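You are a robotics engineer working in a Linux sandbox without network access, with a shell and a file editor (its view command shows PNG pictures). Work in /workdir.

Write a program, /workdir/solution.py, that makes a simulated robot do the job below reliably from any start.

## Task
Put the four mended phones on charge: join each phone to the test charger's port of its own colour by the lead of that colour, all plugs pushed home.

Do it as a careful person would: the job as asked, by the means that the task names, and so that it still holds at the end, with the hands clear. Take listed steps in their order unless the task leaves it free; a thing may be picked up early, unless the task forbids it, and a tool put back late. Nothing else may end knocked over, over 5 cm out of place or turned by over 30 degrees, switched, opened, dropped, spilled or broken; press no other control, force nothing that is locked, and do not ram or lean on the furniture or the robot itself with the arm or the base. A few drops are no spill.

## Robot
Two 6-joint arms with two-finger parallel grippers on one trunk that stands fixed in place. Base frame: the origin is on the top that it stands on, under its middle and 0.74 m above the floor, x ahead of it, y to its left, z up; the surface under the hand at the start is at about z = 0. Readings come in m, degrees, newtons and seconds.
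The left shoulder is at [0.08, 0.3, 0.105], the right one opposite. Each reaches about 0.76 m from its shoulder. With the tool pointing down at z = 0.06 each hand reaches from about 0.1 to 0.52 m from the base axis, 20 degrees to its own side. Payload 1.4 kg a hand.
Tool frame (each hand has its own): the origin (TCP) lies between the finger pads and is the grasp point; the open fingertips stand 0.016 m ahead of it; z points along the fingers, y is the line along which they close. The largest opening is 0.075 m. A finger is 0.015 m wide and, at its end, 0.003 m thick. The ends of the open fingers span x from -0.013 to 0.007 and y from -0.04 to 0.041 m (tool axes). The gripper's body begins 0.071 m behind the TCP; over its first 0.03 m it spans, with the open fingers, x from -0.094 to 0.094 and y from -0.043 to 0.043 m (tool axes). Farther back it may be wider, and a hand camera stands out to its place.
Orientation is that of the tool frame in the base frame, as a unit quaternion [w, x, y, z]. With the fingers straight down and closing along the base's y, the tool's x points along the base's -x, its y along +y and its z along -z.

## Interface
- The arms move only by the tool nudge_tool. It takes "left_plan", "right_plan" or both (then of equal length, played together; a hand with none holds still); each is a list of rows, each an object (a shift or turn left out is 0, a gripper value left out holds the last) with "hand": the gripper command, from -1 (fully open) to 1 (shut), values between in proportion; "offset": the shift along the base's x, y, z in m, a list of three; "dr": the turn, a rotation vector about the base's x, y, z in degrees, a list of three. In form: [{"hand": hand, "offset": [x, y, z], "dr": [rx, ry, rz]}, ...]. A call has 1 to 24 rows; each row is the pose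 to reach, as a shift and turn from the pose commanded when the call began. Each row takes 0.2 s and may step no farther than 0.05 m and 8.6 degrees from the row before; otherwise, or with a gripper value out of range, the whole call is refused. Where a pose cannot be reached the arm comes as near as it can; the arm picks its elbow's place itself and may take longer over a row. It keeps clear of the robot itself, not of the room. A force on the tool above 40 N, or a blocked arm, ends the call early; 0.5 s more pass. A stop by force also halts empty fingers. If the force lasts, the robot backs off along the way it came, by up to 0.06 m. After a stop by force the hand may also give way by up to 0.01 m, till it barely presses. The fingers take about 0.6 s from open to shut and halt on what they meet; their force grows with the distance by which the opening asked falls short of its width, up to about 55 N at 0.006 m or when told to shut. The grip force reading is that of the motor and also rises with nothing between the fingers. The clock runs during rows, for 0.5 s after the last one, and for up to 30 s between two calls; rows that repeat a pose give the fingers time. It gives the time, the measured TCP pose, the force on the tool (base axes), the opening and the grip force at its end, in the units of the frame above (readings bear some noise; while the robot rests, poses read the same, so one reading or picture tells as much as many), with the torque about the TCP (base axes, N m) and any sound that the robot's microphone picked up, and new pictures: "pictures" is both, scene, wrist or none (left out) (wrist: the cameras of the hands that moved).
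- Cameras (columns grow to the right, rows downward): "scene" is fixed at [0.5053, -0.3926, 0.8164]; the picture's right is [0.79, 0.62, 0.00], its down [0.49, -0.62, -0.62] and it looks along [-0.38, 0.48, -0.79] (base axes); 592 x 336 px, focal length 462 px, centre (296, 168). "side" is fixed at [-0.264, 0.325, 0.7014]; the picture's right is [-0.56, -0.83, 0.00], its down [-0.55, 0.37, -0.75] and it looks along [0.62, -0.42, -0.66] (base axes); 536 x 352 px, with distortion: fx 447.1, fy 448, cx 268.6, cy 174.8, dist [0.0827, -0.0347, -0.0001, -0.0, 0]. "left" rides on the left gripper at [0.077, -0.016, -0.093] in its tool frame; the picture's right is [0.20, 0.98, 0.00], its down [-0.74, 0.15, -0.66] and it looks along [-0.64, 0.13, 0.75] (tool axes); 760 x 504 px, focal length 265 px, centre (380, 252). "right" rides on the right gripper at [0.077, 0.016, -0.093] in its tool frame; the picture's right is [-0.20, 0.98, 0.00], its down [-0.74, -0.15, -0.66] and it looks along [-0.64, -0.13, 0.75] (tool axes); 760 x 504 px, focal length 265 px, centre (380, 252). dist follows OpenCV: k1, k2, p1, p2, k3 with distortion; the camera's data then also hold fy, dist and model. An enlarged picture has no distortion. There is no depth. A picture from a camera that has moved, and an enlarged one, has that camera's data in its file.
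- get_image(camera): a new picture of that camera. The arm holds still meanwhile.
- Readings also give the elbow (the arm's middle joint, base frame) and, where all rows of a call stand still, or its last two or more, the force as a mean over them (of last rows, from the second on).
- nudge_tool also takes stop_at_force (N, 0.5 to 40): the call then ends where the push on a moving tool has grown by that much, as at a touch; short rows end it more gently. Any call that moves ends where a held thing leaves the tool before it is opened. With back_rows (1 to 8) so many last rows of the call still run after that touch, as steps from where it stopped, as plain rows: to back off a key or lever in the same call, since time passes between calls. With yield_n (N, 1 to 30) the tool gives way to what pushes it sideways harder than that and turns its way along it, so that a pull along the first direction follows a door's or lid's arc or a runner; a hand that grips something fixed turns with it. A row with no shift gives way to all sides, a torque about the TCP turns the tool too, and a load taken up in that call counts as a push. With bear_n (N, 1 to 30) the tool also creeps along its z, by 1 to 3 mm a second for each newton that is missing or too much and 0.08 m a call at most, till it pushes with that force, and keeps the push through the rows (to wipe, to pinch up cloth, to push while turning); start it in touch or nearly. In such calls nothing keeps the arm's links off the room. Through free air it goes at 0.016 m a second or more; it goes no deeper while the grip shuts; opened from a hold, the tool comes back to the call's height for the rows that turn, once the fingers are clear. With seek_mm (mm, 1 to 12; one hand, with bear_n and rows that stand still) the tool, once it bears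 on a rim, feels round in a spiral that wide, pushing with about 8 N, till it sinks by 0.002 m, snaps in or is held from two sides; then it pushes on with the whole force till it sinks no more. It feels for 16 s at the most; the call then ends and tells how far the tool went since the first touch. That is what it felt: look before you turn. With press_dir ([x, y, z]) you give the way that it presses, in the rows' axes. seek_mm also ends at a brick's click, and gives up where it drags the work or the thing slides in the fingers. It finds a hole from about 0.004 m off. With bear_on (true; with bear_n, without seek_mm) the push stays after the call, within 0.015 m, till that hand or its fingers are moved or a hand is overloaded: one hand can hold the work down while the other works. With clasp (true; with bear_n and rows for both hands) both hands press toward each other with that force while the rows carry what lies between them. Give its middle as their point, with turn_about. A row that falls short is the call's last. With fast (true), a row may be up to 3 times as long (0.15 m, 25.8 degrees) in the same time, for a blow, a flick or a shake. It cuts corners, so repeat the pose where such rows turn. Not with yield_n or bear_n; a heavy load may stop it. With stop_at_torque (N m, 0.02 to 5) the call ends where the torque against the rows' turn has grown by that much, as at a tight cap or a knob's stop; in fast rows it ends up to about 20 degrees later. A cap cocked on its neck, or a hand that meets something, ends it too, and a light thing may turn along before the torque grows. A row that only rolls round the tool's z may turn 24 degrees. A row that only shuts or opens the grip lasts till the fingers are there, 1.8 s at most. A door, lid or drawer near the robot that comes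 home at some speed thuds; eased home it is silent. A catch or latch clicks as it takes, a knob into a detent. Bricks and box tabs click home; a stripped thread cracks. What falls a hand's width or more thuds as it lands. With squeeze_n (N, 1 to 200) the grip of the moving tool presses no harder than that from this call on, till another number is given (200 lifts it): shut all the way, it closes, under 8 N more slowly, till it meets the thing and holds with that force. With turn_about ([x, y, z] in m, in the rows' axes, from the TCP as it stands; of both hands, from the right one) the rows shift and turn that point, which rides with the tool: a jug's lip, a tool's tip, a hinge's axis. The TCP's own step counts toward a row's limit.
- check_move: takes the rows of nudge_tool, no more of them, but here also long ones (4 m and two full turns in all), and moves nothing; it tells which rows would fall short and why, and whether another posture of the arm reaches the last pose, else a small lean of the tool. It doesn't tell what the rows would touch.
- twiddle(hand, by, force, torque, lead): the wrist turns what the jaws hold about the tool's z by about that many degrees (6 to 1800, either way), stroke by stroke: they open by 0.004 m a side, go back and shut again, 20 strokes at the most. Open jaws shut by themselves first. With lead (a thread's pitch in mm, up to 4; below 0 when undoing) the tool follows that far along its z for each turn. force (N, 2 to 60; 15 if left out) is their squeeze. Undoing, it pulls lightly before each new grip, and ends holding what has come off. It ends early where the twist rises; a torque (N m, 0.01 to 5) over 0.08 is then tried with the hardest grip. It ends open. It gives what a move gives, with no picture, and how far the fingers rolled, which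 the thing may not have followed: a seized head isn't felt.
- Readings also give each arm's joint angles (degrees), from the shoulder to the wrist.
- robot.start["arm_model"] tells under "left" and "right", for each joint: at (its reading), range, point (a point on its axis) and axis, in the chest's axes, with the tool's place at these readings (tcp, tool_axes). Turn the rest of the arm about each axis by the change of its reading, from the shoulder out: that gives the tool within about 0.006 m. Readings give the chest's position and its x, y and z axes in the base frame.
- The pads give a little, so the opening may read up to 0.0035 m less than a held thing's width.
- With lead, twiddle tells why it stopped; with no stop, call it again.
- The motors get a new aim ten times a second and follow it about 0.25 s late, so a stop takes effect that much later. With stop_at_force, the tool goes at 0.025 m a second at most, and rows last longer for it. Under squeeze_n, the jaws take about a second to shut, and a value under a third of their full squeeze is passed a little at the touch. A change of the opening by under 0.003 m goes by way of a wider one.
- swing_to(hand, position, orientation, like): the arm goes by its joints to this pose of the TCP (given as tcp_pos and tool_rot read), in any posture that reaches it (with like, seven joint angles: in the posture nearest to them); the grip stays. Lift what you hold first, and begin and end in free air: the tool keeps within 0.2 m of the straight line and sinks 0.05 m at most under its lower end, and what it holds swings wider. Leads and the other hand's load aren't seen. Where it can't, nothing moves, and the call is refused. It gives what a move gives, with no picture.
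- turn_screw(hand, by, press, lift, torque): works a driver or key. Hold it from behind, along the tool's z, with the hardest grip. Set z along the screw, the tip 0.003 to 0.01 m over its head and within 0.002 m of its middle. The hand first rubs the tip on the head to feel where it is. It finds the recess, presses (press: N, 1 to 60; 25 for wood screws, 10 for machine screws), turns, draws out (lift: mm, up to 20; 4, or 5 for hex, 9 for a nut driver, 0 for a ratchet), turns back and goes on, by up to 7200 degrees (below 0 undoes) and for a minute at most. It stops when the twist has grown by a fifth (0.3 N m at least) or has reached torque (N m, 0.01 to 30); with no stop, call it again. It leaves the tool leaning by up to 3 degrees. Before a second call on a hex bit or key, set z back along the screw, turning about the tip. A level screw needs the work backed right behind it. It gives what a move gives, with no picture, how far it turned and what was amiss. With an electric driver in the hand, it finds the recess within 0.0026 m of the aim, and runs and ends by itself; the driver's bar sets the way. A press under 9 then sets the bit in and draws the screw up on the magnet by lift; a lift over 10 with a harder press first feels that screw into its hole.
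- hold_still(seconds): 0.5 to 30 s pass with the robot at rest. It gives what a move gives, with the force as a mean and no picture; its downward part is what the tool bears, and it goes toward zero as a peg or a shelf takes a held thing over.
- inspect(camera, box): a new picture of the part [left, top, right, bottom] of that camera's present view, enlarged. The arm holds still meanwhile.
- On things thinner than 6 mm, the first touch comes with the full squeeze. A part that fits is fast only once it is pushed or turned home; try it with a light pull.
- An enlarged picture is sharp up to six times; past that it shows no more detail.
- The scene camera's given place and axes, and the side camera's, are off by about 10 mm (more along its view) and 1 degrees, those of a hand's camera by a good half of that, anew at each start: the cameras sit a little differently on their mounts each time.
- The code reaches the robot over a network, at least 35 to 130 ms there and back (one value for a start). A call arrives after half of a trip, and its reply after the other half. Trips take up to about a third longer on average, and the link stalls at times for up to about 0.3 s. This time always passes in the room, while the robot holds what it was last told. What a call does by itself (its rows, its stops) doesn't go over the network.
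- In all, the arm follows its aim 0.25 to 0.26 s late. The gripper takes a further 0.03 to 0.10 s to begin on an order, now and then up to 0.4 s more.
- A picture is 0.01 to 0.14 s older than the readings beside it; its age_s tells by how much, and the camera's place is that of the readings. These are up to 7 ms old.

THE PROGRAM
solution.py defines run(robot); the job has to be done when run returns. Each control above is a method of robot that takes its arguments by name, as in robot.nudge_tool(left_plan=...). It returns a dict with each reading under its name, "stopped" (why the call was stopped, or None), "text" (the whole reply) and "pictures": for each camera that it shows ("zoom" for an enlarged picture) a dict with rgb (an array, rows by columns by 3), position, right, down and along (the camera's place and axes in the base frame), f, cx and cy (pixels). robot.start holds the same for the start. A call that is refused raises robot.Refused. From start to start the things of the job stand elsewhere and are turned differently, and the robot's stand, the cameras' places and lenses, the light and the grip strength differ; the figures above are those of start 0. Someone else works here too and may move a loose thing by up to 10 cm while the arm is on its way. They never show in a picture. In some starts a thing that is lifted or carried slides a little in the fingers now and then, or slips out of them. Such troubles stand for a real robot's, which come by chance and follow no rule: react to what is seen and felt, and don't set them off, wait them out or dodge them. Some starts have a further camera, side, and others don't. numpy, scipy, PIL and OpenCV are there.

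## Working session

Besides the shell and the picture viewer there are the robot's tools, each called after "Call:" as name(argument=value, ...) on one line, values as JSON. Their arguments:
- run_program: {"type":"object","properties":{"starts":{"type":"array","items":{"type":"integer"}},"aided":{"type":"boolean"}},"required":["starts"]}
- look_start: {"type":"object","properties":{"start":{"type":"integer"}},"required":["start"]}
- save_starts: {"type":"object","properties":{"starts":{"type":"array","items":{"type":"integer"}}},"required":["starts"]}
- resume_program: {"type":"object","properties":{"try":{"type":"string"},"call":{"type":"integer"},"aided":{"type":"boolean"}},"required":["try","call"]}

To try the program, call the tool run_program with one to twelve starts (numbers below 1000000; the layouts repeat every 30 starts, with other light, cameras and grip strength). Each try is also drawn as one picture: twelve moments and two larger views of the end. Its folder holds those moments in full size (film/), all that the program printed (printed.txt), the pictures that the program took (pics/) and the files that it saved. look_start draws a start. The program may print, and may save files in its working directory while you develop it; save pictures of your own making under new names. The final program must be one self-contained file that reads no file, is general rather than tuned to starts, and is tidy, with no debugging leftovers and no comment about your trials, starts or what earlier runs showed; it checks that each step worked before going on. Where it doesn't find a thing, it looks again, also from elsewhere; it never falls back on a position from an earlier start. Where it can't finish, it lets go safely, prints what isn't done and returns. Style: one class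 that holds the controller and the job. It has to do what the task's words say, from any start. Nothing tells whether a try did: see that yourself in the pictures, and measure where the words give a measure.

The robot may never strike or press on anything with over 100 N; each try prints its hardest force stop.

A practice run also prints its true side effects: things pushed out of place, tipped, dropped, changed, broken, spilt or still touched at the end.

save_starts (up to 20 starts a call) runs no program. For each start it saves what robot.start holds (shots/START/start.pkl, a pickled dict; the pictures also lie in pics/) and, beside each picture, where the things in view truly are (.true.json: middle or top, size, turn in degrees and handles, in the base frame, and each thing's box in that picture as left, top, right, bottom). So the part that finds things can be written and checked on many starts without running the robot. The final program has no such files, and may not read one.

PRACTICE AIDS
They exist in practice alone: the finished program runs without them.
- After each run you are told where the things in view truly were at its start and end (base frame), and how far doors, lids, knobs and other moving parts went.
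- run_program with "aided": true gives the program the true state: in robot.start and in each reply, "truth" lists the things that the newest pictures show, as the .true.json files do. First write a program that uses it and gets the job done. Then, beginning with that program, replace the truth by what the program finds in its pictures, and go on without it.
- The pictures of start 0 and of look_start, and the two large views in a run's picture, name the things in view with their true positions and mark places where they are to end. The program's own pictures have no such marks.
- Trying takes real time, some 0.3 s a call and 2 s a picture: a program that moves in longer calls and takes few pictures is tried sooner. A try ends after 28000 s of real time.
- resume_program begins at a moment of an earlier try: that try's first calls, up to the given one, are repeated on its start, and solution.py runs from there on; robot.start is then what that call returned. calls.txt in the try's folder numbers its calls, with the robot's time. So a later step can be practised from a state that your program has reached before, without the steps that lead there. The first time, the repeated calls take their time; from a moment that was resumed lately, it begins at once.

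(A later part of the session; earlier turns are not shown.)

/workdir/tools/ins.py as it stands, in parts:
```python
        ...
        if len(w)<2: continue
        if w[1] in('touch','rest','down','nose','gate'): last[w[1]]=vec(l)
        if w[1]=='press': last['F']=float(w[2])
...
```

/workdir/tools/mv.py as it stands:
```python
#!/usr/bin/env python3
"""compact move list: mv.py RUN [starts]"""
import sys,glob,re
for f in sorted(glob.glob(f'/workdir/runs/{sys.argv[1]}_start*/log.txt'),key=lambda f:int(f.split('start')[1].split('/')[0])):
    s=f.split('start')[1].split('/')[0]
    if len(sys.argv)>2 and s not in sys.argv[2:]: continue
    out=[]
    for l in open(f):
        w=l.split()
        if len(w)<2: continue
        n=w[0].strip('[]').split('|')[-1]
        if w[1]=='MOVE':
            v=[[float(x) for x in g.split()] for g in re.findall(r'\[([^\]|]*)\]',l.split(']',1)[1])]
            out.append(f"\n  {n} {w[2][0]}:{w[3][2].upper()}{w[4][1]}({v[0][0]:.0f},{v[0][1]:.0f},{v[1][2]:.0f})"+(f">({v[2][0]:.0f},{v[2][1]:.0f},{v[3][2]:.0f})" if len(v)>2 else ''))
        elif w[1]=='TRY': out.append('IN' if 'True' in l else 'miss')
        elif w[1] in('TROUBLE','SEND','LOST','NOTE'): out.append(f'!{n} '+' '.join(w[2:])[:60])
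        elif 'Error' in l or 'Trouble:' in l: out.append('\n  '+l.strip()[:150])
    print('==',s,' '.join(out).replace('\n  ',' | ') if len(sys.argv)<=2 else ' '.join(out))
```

Call:
run_program(starts=[0,2,3,4,6,7,10,13,17,21,26,27])

```text
start 0: the program ran to its end; ended at 294 s after 147 calls; force stops 0; side effects: none; picture: runs/026_start0/film.png
truly, at the start (base frame, m): green lead middle [0.271, -0.092, 0.002]; wide green plug middle [0.36, -0.061, 0.004], turned -93.0 degrees; narrow green plug middle [0.356, -0.133, 0.004], turned -93.0 degrees; red lead middle [0.219, 0.275, 0.002]; wide red plug middle [0.277, 0.201, 0.004], turned -119.0 degrees; narrow red plug middle [0.312, 0.264, 0.004], turned -119.0 degrees; blue lead middle [0.177, -0.024, 0.003]; wide blue plug middle [0.271, -0.019, 0.004], turned -110.0 degrees; narrow blue plug middle [0.248, -0.085, 0.004], turned -109.0 degrees; yellow lead middle [0.194, 0.145, 0.002]; wide yellow plug middle [0.252, 0.071, 0.004], turned -120.0 degrees; narrow yellow plug middle [0.287, 0.134, 0.004], turned -120.0 degrees; green phone middle [0.459, 0.275, 0.031], turned -90.0 degrees; large camera middle [0.365, -0.309, 0.016], turned -86.0 degrees; logic board middle [0.365, -0.365, 0.015], turned -86.0 degrees; red phone middle [0.459, 0.187, 0.031], turned -90.0 degrees
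truly, at the end (base frame, m): green lead middle [0.133, -0.132, 0.004]; wide green plug middle [0.191, -0.076, 0.004], turned -79.0 degrees; narrow green plug middle [0.227, -0.114, 0.004], turned -48.0 degrees; red lead middle [0.219, 0.275, 0.002]; wide red plug middle [0.277, 0.201, 0.004], turned -119.0 degrees; narrow red plug middle [0.312, 0.264, 0.004], turned -119.0 degrees; blue lead middle [0.112, -0.029, 0.002]; wide blue plug middle [0.226, -0.023, 0.004], turned -108.0 degrees; narrow blue plug middle [0.115, -0.144, 0.004], turned -158.0 degrees; yellow lead middle [0.194, 0.145, 0.002]; wide yellow plug middle [0.252, 0.071, 0.004], turned -120.0 degrees; narrow yellow plug middle [0.287, 0.134, 0.004], turned -120.0 degrees; large camera middle [0.365, -0.309, 0.016], turned -86.0 degrees; logic board middle [0.365, -0.365, 0.015], turned -86.0 degrees; small camera middle [0.289, -0.309, 0.016], turned -90.0 degrees; green phone middle [0.459, 0.275, 0.031], turned -90.0 degrees
done 0

start 2: the program ran to its end; ended at 674 s after 347 calls; force stops 0; side effects: none; picture: runs/026_start2/film.png
truly, at the start (base frame, m): green lead middle [0.324, -0.101, 0.007]; wide green plug middle [0.394, -0.041, 0.004], turned -71.0 degrees; narrow green plug middle [0.417, -0.109, 0.004], turned -71.0 degrees; red lead middle [0.286, 0.2, 0.004]; wide red plug middle [0.377, 0.184, 0.005], turned -77.0 degrees; narrow red plug middle [0.363, 0.256, 0.004], turned -76.0 degrees; blue lead middle [0.231, -0.11, 0.002]; wide blue plug middle [0.311, -0.06, 0.004], turned -81.0 degrees; narrow blue plug middle [0.323, -0.131, 0.004], turned -81.0 degrees; yellow lead middle [0.265, 0.12, 0.004]; wide yellow plug middle [0.322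, 0.041, 0.004], turned -124.0 degrees; narrow yellow plug middle [0.355, 0.106, 0.004], turned -120.0 degrees; large camera middle [0.415, -0.359, 0.016], turned -86.0 degrees; small camera middle [0.339, -0.359, 0.016], turned -90.0 degrees; green phone middle [0.509, 0.225, 0.031], turned -90.0 degrees; logic board middle [0.415, -0.415, 0.015], turned -86.0 degrees
truly, at the end (base frame, m): green lead middle [0.363, 0.118, 0.024]; wide green plug middle [0.419, 0.022, 0.03], turned -69.0 degrees; narrow green plug middle [0.423, 0.225, 0.031], turned -90.0 degrees; red lead middle [0.285, 0.131, 0.004]; wide red plug middle [0.341, 0.199, 0.005], turned -15.0 degrees; narrow red plug middle [0.287, 0.227, 0.004], turned -20.0 degrees; blue lead middle [0.338, -0.081, 0.017]; wide blue plug middle [0.423, -0.044, 0.031], turned -90.0 degrees; narrow blue plug middle [0.423, -0.117, 0.031], turned -90.0 degrees; yellow lead middle [0.339, 0.048, 0.014]; wide yellow plug middle [0.423, -0.008, 0.031], turned -90.0 degrees; narrow yellow plug middle [0.416, 0.057, 0.004], turned -101.0 degrees; small camera middle [0.339, -0.359, 0.016], turned -90.0 degrees; large camera middle [0.415, -0.359, 0.016], turned -86.0 degrees; selfie camera middle [0.349, -0.415, 0.015], turned -85.0 degrees; camera bezel middle [0.257, -0.359, 0.015], turned -90.0 degrees
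done 5

start 3: the program ran to its end; ended at 746 s after 390 calls; force stops 0; side effects: none; picture: runs/026_start3/film.png
truly, at the start (base frame, m): green lead middle [0.284, 0.068, 0.002]; wide green plug middle [0.385, 0.07, 0.004], turned -106.0 degrees; narrow green plug middle [0.346, 0.008, 0.004], turned -106.0 degrees; red lead middle [0.288, 0.211, 0.002]; wide red plug middle [0.378, 0.181, 0.004], turned -86.0 degrees; narrow red plug middle [0.372, 0.252, 0.004], turned -86.0 degrees; blue lead middle [0.207, -0.123, 0.002]; wide blue plug middle [0.281, -0.064, 0.004], turned -74.0 degrees; narrow blue plug middle [0.301, -0.133, 0.004], turned -74.0 degrees; yellow lead middle [0.282, 0.064, 0.006]; wide yellow plug middle [0.383, 0.039, 0.004], turned -87.0 degrees; narrow yellow plug middle [0.348, 0.132, 0.004], turned -70.0 degrees; large camera middle [0.415, -0.359, 0.016], turned -86.0 degrees; small camera middle [0.339, -0.359, 0.016], turned -90.0 degrees; green phone middle [0.509, 0.225, 0.031], turned -90.0 degrees; logic board middle [0.415, -0.415, 0.015], turned -86.0 degrees
truly, at the end (base frame, m): green lead middle [0.36, 0.128, 0.024]; wide green plug middle [0.423, 0.028, 0.031], turned -90.0 degrees; narrow green plug middle [0.423, 0.225, 0.031], turned -90.0 degrees; red lead middle [0.337, 0.1, 0.023]; wide red plug middle [0.423, 0.064, 0.031], turned -90.0 degrees; narrow red plug middle [0.423, 0.137, 0.031], turned -90.0 degrees; blue lead middle [0.337, -0.081, 0.019]; wide blue plug middle [0.423, -0.044, 0.031], turned -90.0 degrees; narrow blue plug middle [0.423, -0.117, 0.031], turned -90.0 degrees; yellow lead middle [0.369, -0.121, 0.018]; wide yellow plug middle [0.423, -0.008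, 0.031], turned -90.0 degrees; narrow yellow plug middle [0.423, -0.205, 0.031], turned -90.0 degrees; small camera middle [0.339, -0.359, 0.016], turned -90.0 degrees; large camera middle [0.415, -0.359, 0.016], turned -86.0 degrees; selfie camera middle [0.349, -0.415, 0.015], turned -85.0 degrees; logic board middle [0.415, -0.415, 0.015], turned -86.0 degrees
done 8

start 4: the program ran to its end; ended at 829 s after 416 calls; force stops 0; side effects: none; picture: runs/026_start4/film.png
truly, at the start (base frame, m): green lead middle [0.281, 0.001, 0.002]; wide green plug middle [0.375, -0.003, 0.004], turned -115.0 degrees; narrow green plug middle [0.345, -0.068, 0.004], turned -115.0 degrees; red lead middle [0.218, 0.21, 0.004]; wide red plug middle [0.289, 0.149, 0.005], turned -107.0 degrees; narrow red plug middle [0.313, 0.218, 0.004], turned -107.0 degrees; blue lead middle [0.195, -0.178, 0.002]; wide blue plug middle [0.276, -0.127, 0.004], turned -81.0 degrees; narrow blue plug middle [0.287, -0.199, 0.004], turned -81.0 degrees; yellow lead middle [0.278, 0.145, 0.002]; wide yellow plug middle [0.346, 0.079, 0.004], turned -111.0 degrees; narrow yellow plug middle [0.372, 0.146, 0.004], turned -111.0 degrees; large camera middle [0.415, -0.359, 0.016], turned -86.0 degrees; small camera middle [0.339, -0.359, 0.016], turned -90.0 degrees; green phone middle [0.509, 0.225, 0.031], turned -90.0 degrees; logic board middle [0.415, -0.415, 0.015], turned -86.0 degrees
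truly, at the end (base frame, m): green lead middle [0.36, 0.13, 0.024]; wide green plug middle [0.423, 0.028, 0.031], turned -90.0 degrees; narrow green plug middle [0.423, 0.225, 0.031], turned -90.0 degrees; red lead middle [0.367, 0.053, 0.024]; wide red plug middle [0.423, 0.064, 0.031], turned -90.0 degrees; narrow red plug middle [0.423, 0.137, 0.031], turned -90.0 degrees; blue lead middle [0.195, -0.178, 0.002]; wide blue plug middle [0.276, -0.127, 0.004], turned -81.0 degrees; narrow blue plug middle [0.287, -0.199, 0.004], turned -81.0 degrees; yellow lead middle [0.36, -0.095, 0.032]; wide yellow plug middle [0.423, -0.008, 0.031], turned -90.0 degrees; narrow yellow plug middle [0.423, -0.205, 0.031], turned -90.0 degrees; large camera middle [0.415, -0.359, 0.016], turned -86.0 degrees; small camera middle [0.339, -0.359, 0.016], turned -90.0 degrees; logic board middle [0.415, -0.415, 0.015], turned -86.0 degrees; selfie camera middle [0.349, -0.415, 0.015], turned -85.0 degrees
done 6

start 6: the program ran to its end; ended at 636 s after 331 calls; force stops 0; side effects: none; picture: runs/026_start6/film.png
truly, at the start (base frame, m): green lead middle [0.252, 0.029, 0.002]; wide green plug middle [0.337, 0.079, 0.004], turned -90.0 degrees; narrow green plug middle [0.337, 0.007, 0.004], turned -90.0 degrees; red lead middle [0.179, 0.084, 0.002]; wide red plug middle [0.273, 0.077, 0.004], turned -72.0 degrees; narrow red plug middle [0.25, 0.145, 0.004], turned -72.0 degrees; blue lead middle [0.317, -0.245, 0.002]; wide blue plug middle [0.375, -0.171, 0.004], turned -61.0 degrees; narrow blue plug middle [0.41, -0.234, 0.004], turned -61.0 degrees; yellow lead middle [0.329, 0.141, 0.002]; wide yellow plug middle [0.414, 0.1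, 0.004], turned -94.0 degrees; narrow yellow plug middle [0.419, 0.171, 0.004], turned -94.0 degrees; large camera middle [0.415, -0.359, 0.016], turned -86.0 degrees; small camera middle [0.339, -0.359, 0.016], turned -90.0 degrees; green phone middle [0.509, 0.225, 0.031], turned -90.0 degrees; logic board middle [0.415, -0.415, 0.015], turned -86.0 degrees
truly, at the end (base frame, m): green lead middle [0.363, 0.127, 0.024]; wide green plug middle [0.423, 0.028, 0.031], turned -90.0 degrees; narrow green plug middle [0.423, 0.225, 0.031], turned -90.0 degrees; red lead middle [0.338, 0.096, 0.018]; wide red plug middle [0.423, 0.064, 0.031], turned -90.0 degrees; narrow red plug middle [0.423, 0.137, 0.031], turned -90.0 degrees; blue lead middle [0.337, -0.081, 0.019]; wide blue plug middle [0.423, -0.044, 0.031], turned -90.0 degrees; narrow blue plug middle [0.423, -0.117, 0.031], turned -90.0 degrees; yellow lead middle [0.367, -0.121, 0.018]; wide yellow plug middle [0.423, -0.008, 0.031], turned -90.0 degrees; narrow yellow plug middle [0.423, -0.205, 0.031], turned -90.0 degrees; large camera middle [0.415, -0.359, 0.016], turned -86.0 degrees; small camera middle [0.339, -0.359, 0.016], turned -90.0 degrees; selfie camera middle [0.349, -0.415, 0.015], turned -85.0 degrees; logic board middle [0.415, -0.415, 0.015], turned -86.0 degrees
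done 8

start 7: the program ran to its end; ended at 610 s after 320 calls; force stops 0; side effects: none; picture: runs/026_start7/film.png
truly, at the start (base frame, m): green lead middle [0.268, -0.034, 0.002]; wide green plug middle [0.357, -0.005, 0.004], turned -94.0 degrees; narrow green plug middle [0.351, -0.077, 0.004], turned -94.0 degrees; red lead middle [0.223, 0.231, 0.002]; wide red plug middle [0.298, 0.174, 0.004], turned -104.0 degrees; narrow red plug middle [0.315, 0.244, 0.004], turned -104.0 degrees; blue lead middle [0.247, -0.126, 0.002]; wide blue plug middle [0.341, -0.138, 0.004], turned -120.0 degrees; narrow blue plug middle [0.305, -0.2, 0.004], turned -120.0 degrees; yellow lead middle [0.296, 0.122, 0.002]; wide yellow plug middle [0.383, 0.122, 0.004], turned -77.0 degrees; narrow yellow plug middle [0.366, 0.192, 0.004], turned -77.0 degrees; large camera middle [0.415, -0.359, 0.016], turned -86.0 degrees; small camera middle [0.339, -0.359, 0.016], turned -90.0 degrees; green phone middle [0.509, 0.225, 0.031], turned -90.0 degrees; logic board middle [0.415, -0.415, 0.015], turned -86.0 degrees
truly, at the end (base frame, m): green lead middle [0.359, 0.13, 0.023]; wide green plug middle [0.423, 0.028, 0.031], turned -90.0 degrees; narrow green plug middle [0.423, 0.225, 0.031], turned -90.0 degrees; red lead middle [0.338, 0.1, 0.019]; wide red plug middle [0.423, 0.064, 0.031], turned -90.0 degrees; narrow red plug middle [0.423, 0.137, 0.031], turned -90.0 degrees; blue lead middle [0.338, -0.082, 0.018]; wide blue plug middle [0.423, -0.044, 0.031], turned -90.0 degrees; narrow blue plug middle [0.423, -0.117, 0.031], turned -90.0 degrees; yellow lead middle [0.362, -0.118, 0.015]; wide yellow plug middle [0.423, -0.008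, 0.031], turned -90.0 degrees; narrow yellow plug middle [0.423, -0.205, 0.031], turned -90.0 degrees; small camera middle [0.339, -0.359, 0.016], turned -90.0 degrees; large camera middle [0.415, -0.359, 0.016], turned -86.0 degrees; selfie camera middle [0.349, -0.415, 0.015], turned -85.0 degrees; camera bezel middle [0.257, -0.359, 0.015], turned -90.0 degrees
done 8

start 10: the program ran to its end; ended at 706 s after 365 calls; force stops 0; side effects: none; picture: runs/026_start10/film.png
truly, at the start (base frame, m): green lead middle [0.257, -0.038, 0.004]; wide green plug middle [0.342, -0.051, 0.004], turned -124.0 degrees; narrow green plug middle [0.324, -0.108, 0.004], turned -116.0 degrees; red lead middle [0.23, 0.187, 0.002]; wide red plug middle [0.324, 0.182, 0.004], turned -70.0 degrees; narrow red plug middle [0.299, 0.249, 0.004], turned -70.0 degrees; blue lead middle [0.285, -0.163, 0.002]; wide blue plug middle [0.379, -0.159, 0.004], turned -110.0 degrees; narrow blue plug middle [0.355, -0.226, 0.004], turned -110.0 degrees; yellow lead middle [0.301, 0.03, 0.004]; wide yellow plug middle [0.386, 0.0, 0.005], turned -87.0 degrees; narrow yellow plug middle [0.389, 0.07, 0.004], turned -86.0 degrees; large camera middle [0.415, -0.359, 0.016], turned -86.0 degrees; small camera middle [0.339, -0.359, 0.016], turned -90.0 degrees; green phone middle [0.509, 0.225, 0.031], turned -90.0 degrees; logic board middle [0.415, -0.415, 0.015], turned -86.0 degrees
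truly, at the end (base frame, m): green lead middle [0.359, 0.128, 0.024]; wide green plug middle [0.423, 0.028, 0.031], turned -90.0 degrees; narrow green plug middle [0.423, 0.225, 0.031], turned -90.0 degrees; red lead middle [0.337, 0.1, 0.021]; wide red plug middle [0.423, 0.064, 0.031], turned -90.0 degrees; narrow red plug middle [0.423, 0.137, 0.031], turned -90.0 degrees; blue lead middle [0.337, -0.081, 0.019]; wide blue plug middle [0.423, -0.044, 0.031], turned -90.0 degrees; narrow blue plug middle [0.423, -0.117, 0.031], turned -90.0 degrees; yellow lead middle [0.378, -0.122, 0.016]; wide yellow plug middle [0.423, -0.008, 0.031], turned -90.0 degrees; narrow yellow plug middle [0.423, -0.205, 0.031], turned -90.0 degrees; large camera middle [0.415, -0.359, 0.016], turned -86.0 degrees; small camera middle [0.339, -0.359, 0.016], turned -90.0 degrees; logic board middle [0.415, -0.415, 0.015], turned -86.0 degrees; selfie camera middle [0.349, -0.415, 0.015], turned -85.0 degrees
done 8

start 13: the program ran to its end; ended at 468 s after 243 calls; force stops 0; side effects: none; picture: runs/026_start13/film.png
truly, at the start (base frame, m): green lead middle [0.258, -0.023, 0.002]; wide green plug middle [0.351, -0.012, 0.004], turned -106.0 degrees; narrow green plug middle [0.331, -0.081, 0.004], turned -106.0 degrees; red lead middle [0.152, 0.155, 0.002]; wide red plug middle [0.246, 0.16, 0.004], turned -64.0 degrees; narrow red plug middle [0.214, 0.224, 0.004], turned -64.0 degrees; blue lead middle [0.182, -0.185, 0.002]; wide blue plug middle [0.257, -0.127, 0.004], turned -75.0 degrees; narrow blue plug middle [0.276, -0.197, 0.004], turned -75.0 degrees; yellow lead middle [0.271, 0.123, 0.002]; wide yellow plug middle [0.359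, 0.101, 0.004], turned -86.0 degrees; narrow yellow plug middle [0.355, 0.173, 0.004], turned -86.0 degrees; green phone middle [0.459, 0.225, 0.031], turned -90.0 degrees; large camera middle [0.365, -0.359, 0.016], turned -86.0 degrees; yellow phone middle [0.459, -0.205, 0.031], turned -90.0 degrees; small camera middle [0.289, -0.359, 0.016], turned -90.0 degrees
truly, at the end (base frame, m): green lead middle [0.31, 0.128, 0.024]; wide green plug middle [0.373, 0.028, 0.031], turned -90.0 degrees; narrow green plug middle [0.373, 0.225, 0.031], turned -90.0 degrees; red lead middle [0.121, 0.223, 0.002]; wide red plug middle [0.202, 0.186, 0.004], turned -95.0 degrees; narrow red plug middle [0.211, 0.229, 0.004], turned -105.0 degrees; blue lead middle [0.288, -0.081, 0.018]; wide blue plug middle [0.373, -0.044, 0.031], turned -90.0 degrees; narrow blue plug middle [0.373, -0.117, 0.031], turned -90.0 degrees; yellow lead middle [0.323, -0.123, 0.016]; wide yellow plug middle [0.373, -0.008, 0.031], turned -90.0 degrees; narrow yellow plug middle [0.373, -0.205, 0.031], turned -90.0 degrees; large camera middle [0.365, -0.359, 0.016], turned -86.0 degrees; small camera middle [0.289, -0.359, 0.016], turned -90.0 degrees; yellow phone middle [0.459, -0.205, 0.031], turned -90.0 degrees; green phone middle [0.459, 0.225, 0.031], turned -90.0 degrees
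done 6

start 17: the program ran to its end; ended at 625 s after 318 calls; force stops 0; side effects: none; picture: runs/026_start17/film.png
truly, at the start (base frame, m): green lead middle [0.226, 0.071, 0.002]; wide green plug middle [0.32, 0.063, 0.004], turned -117.0 degrees; narrow green plug middle [0.287, -0.001, 0.004], turned -117.0 degrees; red lead middle [0.202, 0.29, 0.004]; wide red plug middle [0.293, 0.267, 0.005], turned -80.0 degrees; narrow red plug middle [0.282, 0.339, 0.004], turned -82.0 degrees; blue lead middle [0.248, -0.123, 0.002]; wide blue plug middle [0.316, -0.057, 0.004], turned -68.0 degrees; narrow blue plug middle [0.342, -0.124, 0.004], turned -68.0 degrees; yellow lead middle [0.228, 0.238, 0.002]; wide yellow plug middle [0.279, 0.158, 0.004], turned -125.0 degrees; narrow yellow plug middle [0.32, 0.217, 0.004], turned -125.0 degrees; green phone middle [0.459, 0.325, 0.031], turned -90.0 degrees; logic board middle [0.365, -0.315, 0.015], turned -86.0 degrees; large camera middle [0.365, -0.259, 0.016], turned -86.0 degrees; red phone middle [0.459, 0.237, 0.031], turned -90.0 degrees
truly, at the end (base frame, m): green lead middle [0.31, 0.237, 0.024]; wide green plug middle [0.373, 0.128, 0.031], turned -90.0 degrees; narrow green plug middle [0.373, 0.325, 0.031], turned -90.0 degrees; red lead middle [0.289, 0.203, 0.016]; wide red plug middle [0.373, 0.164, 0.031], turned -90.0 degrees; narrow red plug middle [0.373, 0.237, 0.031], turned -90.0 degrees; blue lead middle [0.287, 0.015, 0.018]; wide blue plug middle [0.373, 0.056, 0.031], turned -90.0 degrees; narrow blue plug middle [0.371, -0.018, 0.031], turned -84.0 degrees; yellow lead middle [0.352, -0.004, 0.028]; wide yellow plug middle [0.373, 0.092,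 0.031], turned -90.0 degrees; narrow yellow plug middle [0.373, -0.104, 0.031], turned -91.0 degrees; logic board middle [0.365, -0.315, 0.015], turned -86.0 degrees; large camera middle [0.365, -0.259, 0.016], turned -86.0 degrees; green phone middle [0.459, 0.325, 0.031], turned -90.0 degrees; earpiece middle [0.365, -0.371, 0.015], turned -89.0 degrees
done 8

start 21: the program ran to its end; ended at 606 s after 314 calls; force stops 0; side effects: none; picture: runs/026_start21/film.png
truly, at the start (base frame, m): green lead middle [0.25, 0.005, 0.004]; wide green plug middle [0.343, -0.008, 0.005], turned -121.0 degrees; narrow green plug middle [0.306, -0.071, 0.004], turned -121.0 degrees; red lead middle [0.305, 0.27, 0.002]; wide red plug middle [0.369, 0.201, 0.004], turned -114.0 degrees; narrow red plug middle [0.399, 0.266, 0.004], turned -114.0 degrees; blue lead middle [0.303, -0.216, 0.002]; wide blue plug middle [0.395, -0.194, 0.004], turned -99.0 degrees; narrow blue plug middle [0.384, -0.265, 0.004], turned -99.0 degrees; yellow lead middle [0.304, 0.043, 0.002]; wide yellow plug middle [0.398, 0.042, 0.004], turned -68.0 degrees; narrow yellow plug middle [0.37, 0.109, 0.004], turned -68.0 degrees; large camera middle [0.415, -0.359, 0.016], turned -86.0 degrees; small camera middle [0.339, -0.359, 0.016], turned -90.0 degrees; green phone middle [0.509, 0.225, 0.031], turned -90.0 degrees; logic board middle [0.415, -0.415, 0.015], turned -86.0 degrees
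truly, at the end (base frame, m): green lead middle [0.36, 0.139, 0.024]; wide green plug middle [0.423, 0.028, 0.031], turned -90.0 degrees; narrow green plug middle [0.423, 0.225, 0.031], turned -90.0 degrees; red lead middle [0.339, 0.103, 0.016]; wide red plug middle [0.423, 0.064, 0.031], turned -90.0 degrees; narrow red plug middle [0.423, 0.137, 0.031], turned -90.0 degrees; blue lead middle [0.337, -0.08, 0.018]; wide blue plug middle [0.423, -0.044, 0.031], turned -90.0 degrees; narrow blue plug middle [0.423, -0.117, 0.031], turned -90.0 degrees; yellow lead middle [0.361, -0.109, 0.023]; wide yellow plug middle [0.423, -0.008, 0.031], turned -90.0 degrees; narrow yellow plug middle [0.423, -0.205, 0.031], turned -90.0 degrees; small camera middle [0.339, -0.359, 0.016], turned -90.0 degrees; large camera middle [0.415, -0.359, 0.016], turned -86.0 degrees; selfie camera middle [0.349, -0.415, 0.015], turned -85.0 degrees; camera bezel middle [0.257, -0.359, 0.015], turned -90.0 degrees
done 8

start 26: the program ran to its end; ended at 729 s after 385 calls; force stops 0; side effects: none; picture: runs/026_start26/film.png
truly, at the start (base frame, m): green lead middle [0.272, -0.011, 0.004]; wide green plug middle [0.366, -0.011, 0.005], turned -112.0 degrees; narrow green plug middle [0.338, -0.078, 0.004], turned -112.0 degrees; red lead middle [0.232, 0.235, 0.002]; wide red plug middle [0.318, 0.195, 0.004], turned -92.0 degrees; narrow red plug middle [0.32, 0.267, 0.004], turned -92.0 degrees; blue lead middle [0.178, -0.126, 0.002]; wide blue plug middle [0.273, -0.118, 0.004], turned -108.0 degrees; narrow blue plug middle [0.251, -0.187, 0.004], turned -108.0 degrees; yellow lead middle [0.277, 0.051, 0.003]; wide yellow plug middle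 [0.37, 0.064, 0.004], turned -61.0 degrees; narrow yellow plug middle [0.334, 0.125, 0.004], turned -60.0 degrees; large camera middle [0.415, -0.359, 0.016], turned -86.0 degrees; small camera middle [0.339, -0.359, 0.016], turned -90.0 degrees; green phone middle [0.509, 0.225, 0.031], turned -90.0 degrees; logic board middle [0.415, -0.415, 0.015], turned -86.0 degrees
truly, at the end (base frame, m): green lead middle [0.376, 0.141, 0.015]; wide green plug middle [0.423, 0.028, 0.031], turned -90.0 degrees; narrow green plug middle [0.423, 0.225, 0.031], turned -90.0 degrees; red lead middle [0.338, 0.101, 0.019]; wide red plug middle [0.423, 0.064, 0.031], turned -90.0 degrees; narrow red plug middle [0.423, 0.137, 0.031], turned -90.0 degrees; blue lead middle [0.338, -0.075, 0.017]; wide blue plug middle [0.423, -0.044, 0.031], turned -90.0 degrees; narrow blue plug middle [0.423, -0.117, 0.031], turned -90.0 degrees; yellow lead middle [0.361, -0.109, 0.024]; wide yellow plug middle [0.423, -0.008, 0.031], turned -89.0 degrees; narrow yellow plug middle [0.423, -0.205, 0.031], turned -90.0 degrees; small camera middle [0.339, -0.359, 0.016], turned -90.0 degrees; large camera middle [0.415, -0.359, 0.016], turned -86.0 degrees; selfie camera middle [0.349, -0.415, 0.015], turned -85.0 degrees; logic board middle [0.415, -0.415, 0.015], turned -86.0 degrees
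done 8

start 27: the program ran to its end; ended at 832 s after 400 calls; force stops 0; side effects: none; picture: runs/026_start27/film.png
truly, at the start (base frame, m): green lead middle [0.251, -0.093, 0.004]; wide green plug middle [0.328, -0.03, 0.004], turned -68.0 degrees; narrow green plug middle [0.34, -0.108, 0.004], turned -75.0 degrees; red lead middle [0.246, 0.115, 0.004]; wide red plug middle [0.332, 0.078, 0.004], turned -90.0 degrees; narrow red plug middle [0.332, 0.15, 0.004], turned -90.0 degrees; blue lead middle [0.293, -0.147, 0.002]; wide blue plug middle [0.386, -0.168, 0.004], turned -125.0 degrees; narrow blue plug middle [0.343, -0.227, 0.004], turned -124.0 degrees; yellow lead middle [0.265, 0.064, 0.002]; wide yellow plug middle [0.357, 0.043, 0.004], turned -80.0 degrees; narrow yellow plug middle [0.345, 0.114, 0.004], turned -80.0 degrees; large camera middle [0.415, -0.359, 0.016], turned -86.0 degrees; small camera middle [0.339, -0.359, 0.016], turned -90.0 degrees; green phone middle [0.509, 0.225, 0.031], turned -90.0 degrees; logic board middle [0.415, -0.415, 0.015], turned -86.0 degrees
truly, at the end (base frame, m): green lead middle [0.136, -0.076, 0.002]; wide green plug middle [0.208, -0.116, 0.004], turned -140.0 degrees; narrow green plug middle [0.202, -0.136, 0.004], turned -113.0 degrees; red lead middle [0.287, 0.025, 0.017]; wide red plug middle [0.422, 0.063, 0.031], turned -89.0 degrees; narrow red plug middle [0.179, 0.089, 0.005], turned 35.0 degrees; blue lead middle [0.201, -0.192, 0.003]; wide blue plug middle [0.274, -0.136, 0.004], turned -77.0 degrees; narrow blue plug middle [0.298, -0.216, 0.004], turned -86.0 degrees; yellow lead middle [0.168, 0.064, 0.019]; wide yellow plug middle [0.191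, 0.035, 0.019], turned -25.0 degrees; narrow yellow plug middle [0.189, 0.017, 0.012], turned -172.0 degrees; small camera middle [0.339, -0.359, 0.016], turned -90.0 degrees; large camera middle [0.415, -0.359, 0.016], turned -86.0 degrees; selfie camera middle [0.349, -0.415, 0.015], turned -85.0 degrees; logic board middle [0.415, -0.415, 0.015], turned -86.0 degrees
done 3
```

```bash
cd /workdir; python3 tools/mv.py 026 | cut -c1-1100; python3 tools/ins.py s 026
```

```text
== 0  | 48 r:Bn(258,-82,-18)>(179,-80,1)  | 66 r:Gn(363,-129,0)>(201,-190,1) !75 None clock: 138.4 !75 the right arm did not get through its move  | 86 r:Gw(321,-54,9)>(199,-80,1)  | 104 r:Gn(245,-106,45)>(201,-190,1) !113 None clock: 218.8 !113 the right arm did not get through its move  | 124 r:Gn(244,-112,45)>(201,-190,1) !135 None clock: 266.3 !135 the right arm did not get through its move
== 2  | 46 l:Yw(324,45,-36)>(243,51,1)  | 64 l:Yn(346,109,-27)>(241,121,1)  | 83 l:Gw(396,-36,18) IN  | 111 l:Gn(416,-91,-18) IN  | 139 r:Bw(312,-46,18) IN  | 166 r:Bn(405,-100,0) IN  | 191 l:Rn(313,236,0)>(307,292,1)  | 207 l:Rw(303,163,-18)>(343,243,1)  | 223 l:Rn(305,292,9)>(342,303,1)  | 239 l:Rw(346,237,27)>(308,232,1)  | 253 l:Rw(303,233,9)>(343,243,1)  | 269 l:Yw(213,105,-45) miss IN  | 305 r:Yn(415,60,-9) !314 the fingers do not get round the plug  | 325 r:Yn(419,59,-9) !332 the fingers do not get round the plug  | 336 r:Yn(419,59,-9) !342 the fingers do not get round the plug
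== 3  | 44 l:Rw(363,184,9)>(227,180,2)  | 62 r:Yw(371,45,9)>(214,-30,2)  | 80 l:Yn(269,91,9)>(212,30,2)  | 96 l:Gw(369,74,-18) IN  | 120 l:Gn(387,-35,0) IN  | 148 r:Yw(215,-34,0) IN  | 179 r:Bn(297,-129,18)>(237,-130,2)  | 193 r:Yn(276,108,72) miss IN  | 233 l:Rw(227,180,-9) miss IN  | 270 l:Rn(285,232,72) IN  | 294 r:Bw(254,-99,-27) !304 the plug has slipped in the fingers  | 310 r:Bw(256,-104,-27) IN  | 333 r:Bn(275,-185,-72) !338 the right arm cannot reach  | 344 r:Bn(277,-186,-72) !349 the right arm cannot reach  | 355 r:Bn(280,-187,-72) IN
== 4  | 46 l:Yw(340,71,-27)>(218,75,-2)  | 62 l:Yn(332,131,-27)>(240,134,-2)  | 81 l:Gw(364,-12,-27) IN  | 106 l:Gn(339,-80,-36) IN  | 129 l:Rn(299,208,-18)>(316,271,-2)  | 145 l:Rn(309,271,0)>(352,290,-2)  | 161 l:Rw(275,141,-36)>(349,230,-2) !169 the fingers do not get round the plug  | 173 l:Rw(276,142,-45)>(349,230,-2)  | 189 l:Rw(346,230,0)>(314,231,-2)  | 205 l:Rw(310,232,0)>(349,230,-2)  | 221 l:Rn(328,294,0)>(353,320,-2)  | 241 l:Yw(203,115,-54) miss IN  | 279 r:Yn(333,124,9) IN  | 319 r:Rw(313,34,99) IN  | 343 r:Rn(231,15,126)>(239,114,-2)  | 361 l:Rn(293,71,0) IN  | 387 r:Bw(263,-132,9) !395 the plug is not where it was  | 397 r:Bw(264,-135,9) !403 the plug is not where it was  | 405 r:Bw(264,-134,9) !413 the plug is not where it was
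== 6  | 46 l:Yw(398,99,0)>(206,107,0)  | 62 l:Yn(247,155,-36)>(205,157,0)  | 81 l:Gw(322,79,0) IN  | 107 l:Gn(386,-31,0) IN  | 135 r:Bw(359,-169,27) IN  | 159 r:Bn(374,-188,-36) IN  | 186 l:Yw(202,106,9) IN  | 212 r:Yn(245,169,90) IN  | 243 l:Rw(255,75,18) miss IN  | 280 r:Rn(193,193,108)>(260,157,0)  | 296 l:Rn(268,159,45) IN
== 7  | 44 l:Yn(368,190,9)>(222,169,0)  | 70 l:Gw(360,-2,-9) IN  | 95 l:Yw(290,112,18)>(242,109,0)  | 112 l:Gn(360,-72,-36) IN  | 138 r:Bw(341,-134,-27) IN  | 162 r:Bn(316,-200,-63) IN  | 187 l:Yw(236,111,9) miss miss IN  | 241 r:Yn(269,137,72) IN  | 266 l:Rw(299,171,-9) IN  | 287 l:Rn(334,226,63) IN
== 10  | 46 l:Rw(314,179,18)>(230,170,-1)  | 64 l:Yn(378,66,-0)>(209,100,-1)  | 82 l:Yw(338,15,9)>(228,40,-1)  | 98 l:Yw(242,49,36)>(208,30,-1)  | 117 l:Yw(218,43,36)>(228,10,-1)  | 134 l:Gw(269,-34,-9) IN  | 159 l:Gn(319,-114,-54) IN  | 185 r:Bw(361,-156,-18) IN  | 207 r:Bn(341,-220,-54) IN  | 235 l:Yw(340,114,45) IN  | 258 r:Yn(219,112,90) IN  | 284 l:Rw(231,168,-9) miss miss IN  | 329 l:Rn(288,224,72) IN
== 13  | 46 l:Yw(360,85,0)>(173,95,-2)  | 62 l:Yn(223,132,-27)>(175,155,-2)  | 81 l:Gw(347,-22,-18) IN  | 107 l:Gn(327,-90,-27) IN  | 134 r:Bw(251,-135,9) IN  | 156 r:Bn(283,-198,-54) IN  | 183 l:Yw(172,91,0) IN  | 207 r:Yn(210,146,81) IN  | 233 l:Rw(207,180,-9) !234 stopped in row 10 (left hand): the arm was blocked (forearm  !234 the left arm did not get through its move  | 236 l:Rw(207,180,-9) !237 stopped in row 10 (left hand): the arm was blocked (forearm  !237 the left arm did not get through its move  | 239 l:Rw(208,180,-9) !240 stopped in row 10 (left hand): the arm was blocked (forearm  !240 the left arm did not get through its move
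== 17  | 46 r:Gn(273,-3,-27)>(179,-0,-0) !54 None clock: 90.2 !54 the right arm did not get through its move  | 65 l:Gw(254,61,-18)>(179,70,-0)  | 81 r:Bw(302,-56,18)>(178,-60,-0)  | 99 r:Gn(212,7,9)>(179,10,-0)  | 117 l:Yw(266,152,-36) IN  | 143 l:Yn(323,206,27) IN  | 166 l:Rw(283,263,9) IN  | 187 l:Rn(281,324,54) IN  | 210 l:Gw(179,75,-0) IN  | 234 l:Gn(208,6,-81) IN  | 257 l:Bw(173,-57,-0) IN  | 279 l:Bn(213,-101,-81) IN
== 21  | 44 r:Gn(310,-69,-36)>(223,-72,0)  | 63 r:Bw(398,-196,-9)>(244,-182,0)  | 79 l:Yw(401,40,27) IN  | 104 r:Yn(375,107,27) IN  | 133 l:Rw(373,195,-27) miss IN  | 168 l:Rn(384,205,36) IN  | 194 l:Gw(285,-11,-18) IN  | 220 l:Gn(257,-88,-81) IN  | 244 r:Bw(244,-183,9) miss IN  | 277 r:Bn(307,-213,-72) IN
== 26  | 46 r:Gn(329,-76,-18)>(214,-74,1)  | 63 r:Gw(345,-15,-18)>(212,-14,1)  | 81 r:Gw(226,-29,-27)>(267,-12,1)  | 97 r:Gn(189,-63,-18)>(234,-73,1)  | 113 r:Gw(263,-17,-9)>(233,-23,1)  | 129 l:Yw(295,47,18) miss IN  | 173 r:Yn(333,147,54) IN  | 201 l:Rw(306,194,0) IN  | 222 l:Rn(321,232,63) IN  | 249 r:Gw(340,-101,-45) IN  | 272 l:Gn(235,-95,-54) miss IN  | 314 r:Bw(263,-117,-18) IN  | 335 l:Bn(265,-195,-81)>(271,-162,1)  | 350 r:Bn(286,-167,-45) IN
== 27  | 43 r:Gw(314,-26,27)>(209,-22,2)  | 59 r:Gn(253,-87,18)>(211,-82,2)  | 82 l:Rn(317,151,0)>(202,187,2)  | 103 r:Bw(375,-161,-36)>(268,-130,2)  | 130 l:Rn(210,192,27)>(257,199,2)  | 146 l:Rn(254,200,9)>(222,198,2)  | 162 l:Rw(268,96,0)>(259,149,2)  | 178 l:Rw(256,149,9)>(330,122,2)  | 196 l:Rw(327,119,9)>(328,172,2)  | 212 l:Yw(354,58,-36) miss IN  | 254 l:Yn(382,178,54)>(294,151,2)  | 268 r:Yn(307,163,45) miss IN  | 311 r:Rw(335,-71,72) miss miss IN  | 366 r:Rn(186,10,135)>(225,118,2) !369 the plug is not where it was  | 374 r:Rn(154,78,135)>(225,118,2) !379 the plug is not where it was  | 384 r:Rn(156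,81,135)>(225,118,2) !393 the fingers do not get round the plugTraceback (most recent call last):
  File "/workdir/tools/ins.py", line 12, in <module>
    if w[1]=='press': last['F']=float(w[2])
                                ~~~~~^^^^^^
ValueError: could not convert string to float: 'of'
```

```bash
cd /workdir && sed -i "s/if w\[1\]=='press'/if w[0][0]=='[' and w[1]=='press'/; s/if w\[1\] in('touch'/if w[0][0]=='[' and w[1] in('touch'/" tools/ins.py; python3 tools/ins.py f 026 | cut -c1-170; for s in 0 13 17; do grep -A24 SEND runs/026_start$s/log.txt | grep -E "SEND|_tcp_pos|_joint|reach|body|blocked" | cut -c1-330 | head -7; done
```

```text
10 302 l red w False 0.4, 1.7 down [-0.5  0.3  0.3] gate [-5.8 -1.1  4.2] touch [-1.9 -2.4 -0.5] rest [-2.4 -2.7  0. ] 17.0
10 314 l red w False 1.3, 1.9 down [-0.5  0.3  0.3] gate [-4.6  0.6  4.7] touch [-2.  -0.2 -2.5] rest [-2.5 -0.5 -3. ] 17.0
2 288 l yellow w False 0.4, 1.7 down [-0.3  0.3  0.2] gate [-5.1 -0.1  3.4] touch [-1.5 -2.7 -0.6] rest [-1.9 -2.4 -1.2] 17.0
21 151 l red w False 0.4, 1.7 down [-0.6 -0.1  0.4] gate [-6.  -0.9  4.1] touch [ 0.  -3.  -1.1] rest [ 0.  -1.8 -0.7] 17.0
21 262 r blue w False 0.4, 1.7 down [-1.1 -0.1  0.1] gate [-5.6  1.1  4.1] touch [-1.1  3.1 -0.9] rest [-1.6  2.5 -0.8] 17.0
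26 151 l yellow w False 0.4, 1.7 down [ 0.6 -0.4  0. ] gate [-4.5 -0.1  4.7] touch [-1.8 -3.2  1.2] rest [-1.7 -2.4  0.4] 17.0
26 297 l green n False 0.4, 1.7 down [ 2.6 -0.1 -0.4] gate [-5.4 -1.2  4.2] touch [-0.9 -1.  -3. ] rest [-1.1 -0.5 -3.3] 17.0
27 234 l yellow w False 0.4, 1.7 down [ 2.5 -0.6  0.2] gate [-5.1  0.2  3. ] touch [-0.2 -1.8  0.9] rest [-0.7 -0.7 -3.4] 17.0
27 293 r yellow n False 0.4, 1.7 down [ 1.5  3.6 -0.1] gate [-5.3  0.9  4.6] touch [-2.   0.3 -4. ] rest [ 4.   0.4 -3.6] 17.0
27 332 r red w False 0.4, 1.7 down [ 2.1 -0.8 -0.4] gate [-10.7  -9.2   0.6] touch [ -3.3 -10.8  -0.8] rest [ -0.2 -12.8   2.8] 17.0
27 346 r red w False 1.3, 1.9 down [ 2.1 -0.8 -0.4] gate [-2.1  8.2  7.2] touch [1.6 6.8 4.5] rest [1.6 7.1 5.2] 17.0
3 214 r yellow n False 0.4, 1.7 down [ 1.5 -0.2  0.2] gate [-4.7  0.1  4.5] touch [-2.4  0.4 -3.9] rest [-0.7  0.9 -4.5] 17.0
3 253 l red w False 0.4, 1.7 down [-0.7 -0.2  0.1] gate [-4.8 -0.6  3.8] touch [-0.7  0.5 -2.2] rest [-0.8  1.2 -2.5] 17.0
4 260 l yellow w False 0.4, 1.7 down [-1.  -1.   0.2] gate [-4.8  0.1  3.5] touch [-1.8 -0.7 -1.9] rest [-2.  -0.9 -2.3] 17.0
6 264 l red w False 0.4, 1.7 down [2.7 0.5 0.1] gate [-5.2 -0.4  2.7] touch [-0.9 -2.6  0.6] rest [-1.  -2.2 -0.3] 17.0
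7 210 l yellow w False 0.4, 1.7 down [-0.9  1.3  0.2] gate [-4.6 -1.1  4.2] touch [-1.6 -3.6  3.5] rest [-1.6 -3.1  3.9] 17.0
7 224 l yellow w False 1.3, 1.9 down [-0.9  1.3  0.2] gate [-4.2  1.3  4.8] touch [-1.5  0.5  0.1] rest [-2.2  0.5  0.5] 17.0
l w 27 of 38 down [0.2 0.3 0.1]±[1.5 1.1 0.2] touch [ 0.3 -0.4  1.2]±[0.8 0.7 0.6] rest [ 8.4 -0.3  1.6]±[0.9 0.5 0.7] F [27]
l n 20 of 21 down [ 0.5 -0.4 -0.1]±[1.4 1.2 0.2] touch [-0.6 -0.   1.1]±[1.  0.9 0.6] rest [ 5.4 -0.3  1.6]±[1.2 0.6 0.7] F [19  1]
r w 12 of 15 down [-0.  -0.3  0.4]±[1.3 1.4 0.8] touch [1.  0.5 0.7]±[1.  0.5 1. ] rest [ 9.3 -0.   1. ]±[1.2 0.4 1. ] F [11  1]
r n 17 of 19 down [1.  0.7 0.1]±[1.4 1.8 0.5] touch [-0.9 -0.1  1. ]±[1.4 0.6 1.4] rest [5.2 0.4 1.4]±[1.7 0.8 1.5] F [17]
[138|75] SEND None clock: 138.4
left_tcp_pos: [0.368, 0.3018, 0.1263]
left_joint angles: [0.4, 9.0, 0.0, 93.6, 68.3, 90.5, -3.1]
right_tcp_pos: [0.1822, -0.205, 0.0144]
right_joint angles: [47.4, -32.4, 0.0, 152.9, 44.4, 109.4, 45.3]
right hand out of reach, approached as far as the arm can: row 6 (row 6: the arm would meet the robot's body; short by 0.006 m and 0.0 degrees)
[219|113] SEND None clock: 218.8
[451|234] SEND stopped in row 10 (left hand): the arm was blocked (forearm on something outside); the commanded pose is now the measured one clock: 451.0
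left_tcp_pos: [0.1886, 0.1989, 0.0714]
left_joint angles: [41.2, -30.3, 0.0, 138.2, 57.9, 101.6, 35.4]
right_tcp_pos: [0.3767, -0.2972, 0.1293]
right_joint angles: [0.3, 7.9, 0.0, 94.4, 65.4, 89.1, -1.4]
stopped in row 10 (left hand): the arm was blocked (forearm on something outside); the commanded pose is now the measured one
[456|237] SEND stopped in row 10 (left hand): the arm was blocked (forearm on something outside); the commanded pose is now the measured one clock: 456.2
[90|54] SEND None clock: 90.2
left_tcp_pos: [0.3785, 0.3051, 0.1299]
left_joint angles: [-0.6, 8.4, 0.0, 93.6, 65.9, 91.2, 2.3]
right_tcp_pos: [0.1718, 0.0059, 0.0427]
right_joint angles: [75.3, 9.5, 0.0, 112.9, 49.7, 114.5, 74.4]
right hand out of reach, approached as far as the arm can: row 13 (row 13: the arm would meet the robot's body; short by 0.015 m and 0.0 degrees)
```

```bash
cd /workdir && SC=900 python3 tools/ov.py 3 1.0 026_0:48,66,86 026_2:191,223,269,305 026_4:46,129,161,241,279,319 026_27:82,162,212,268,311
```

```text
(no output)
```

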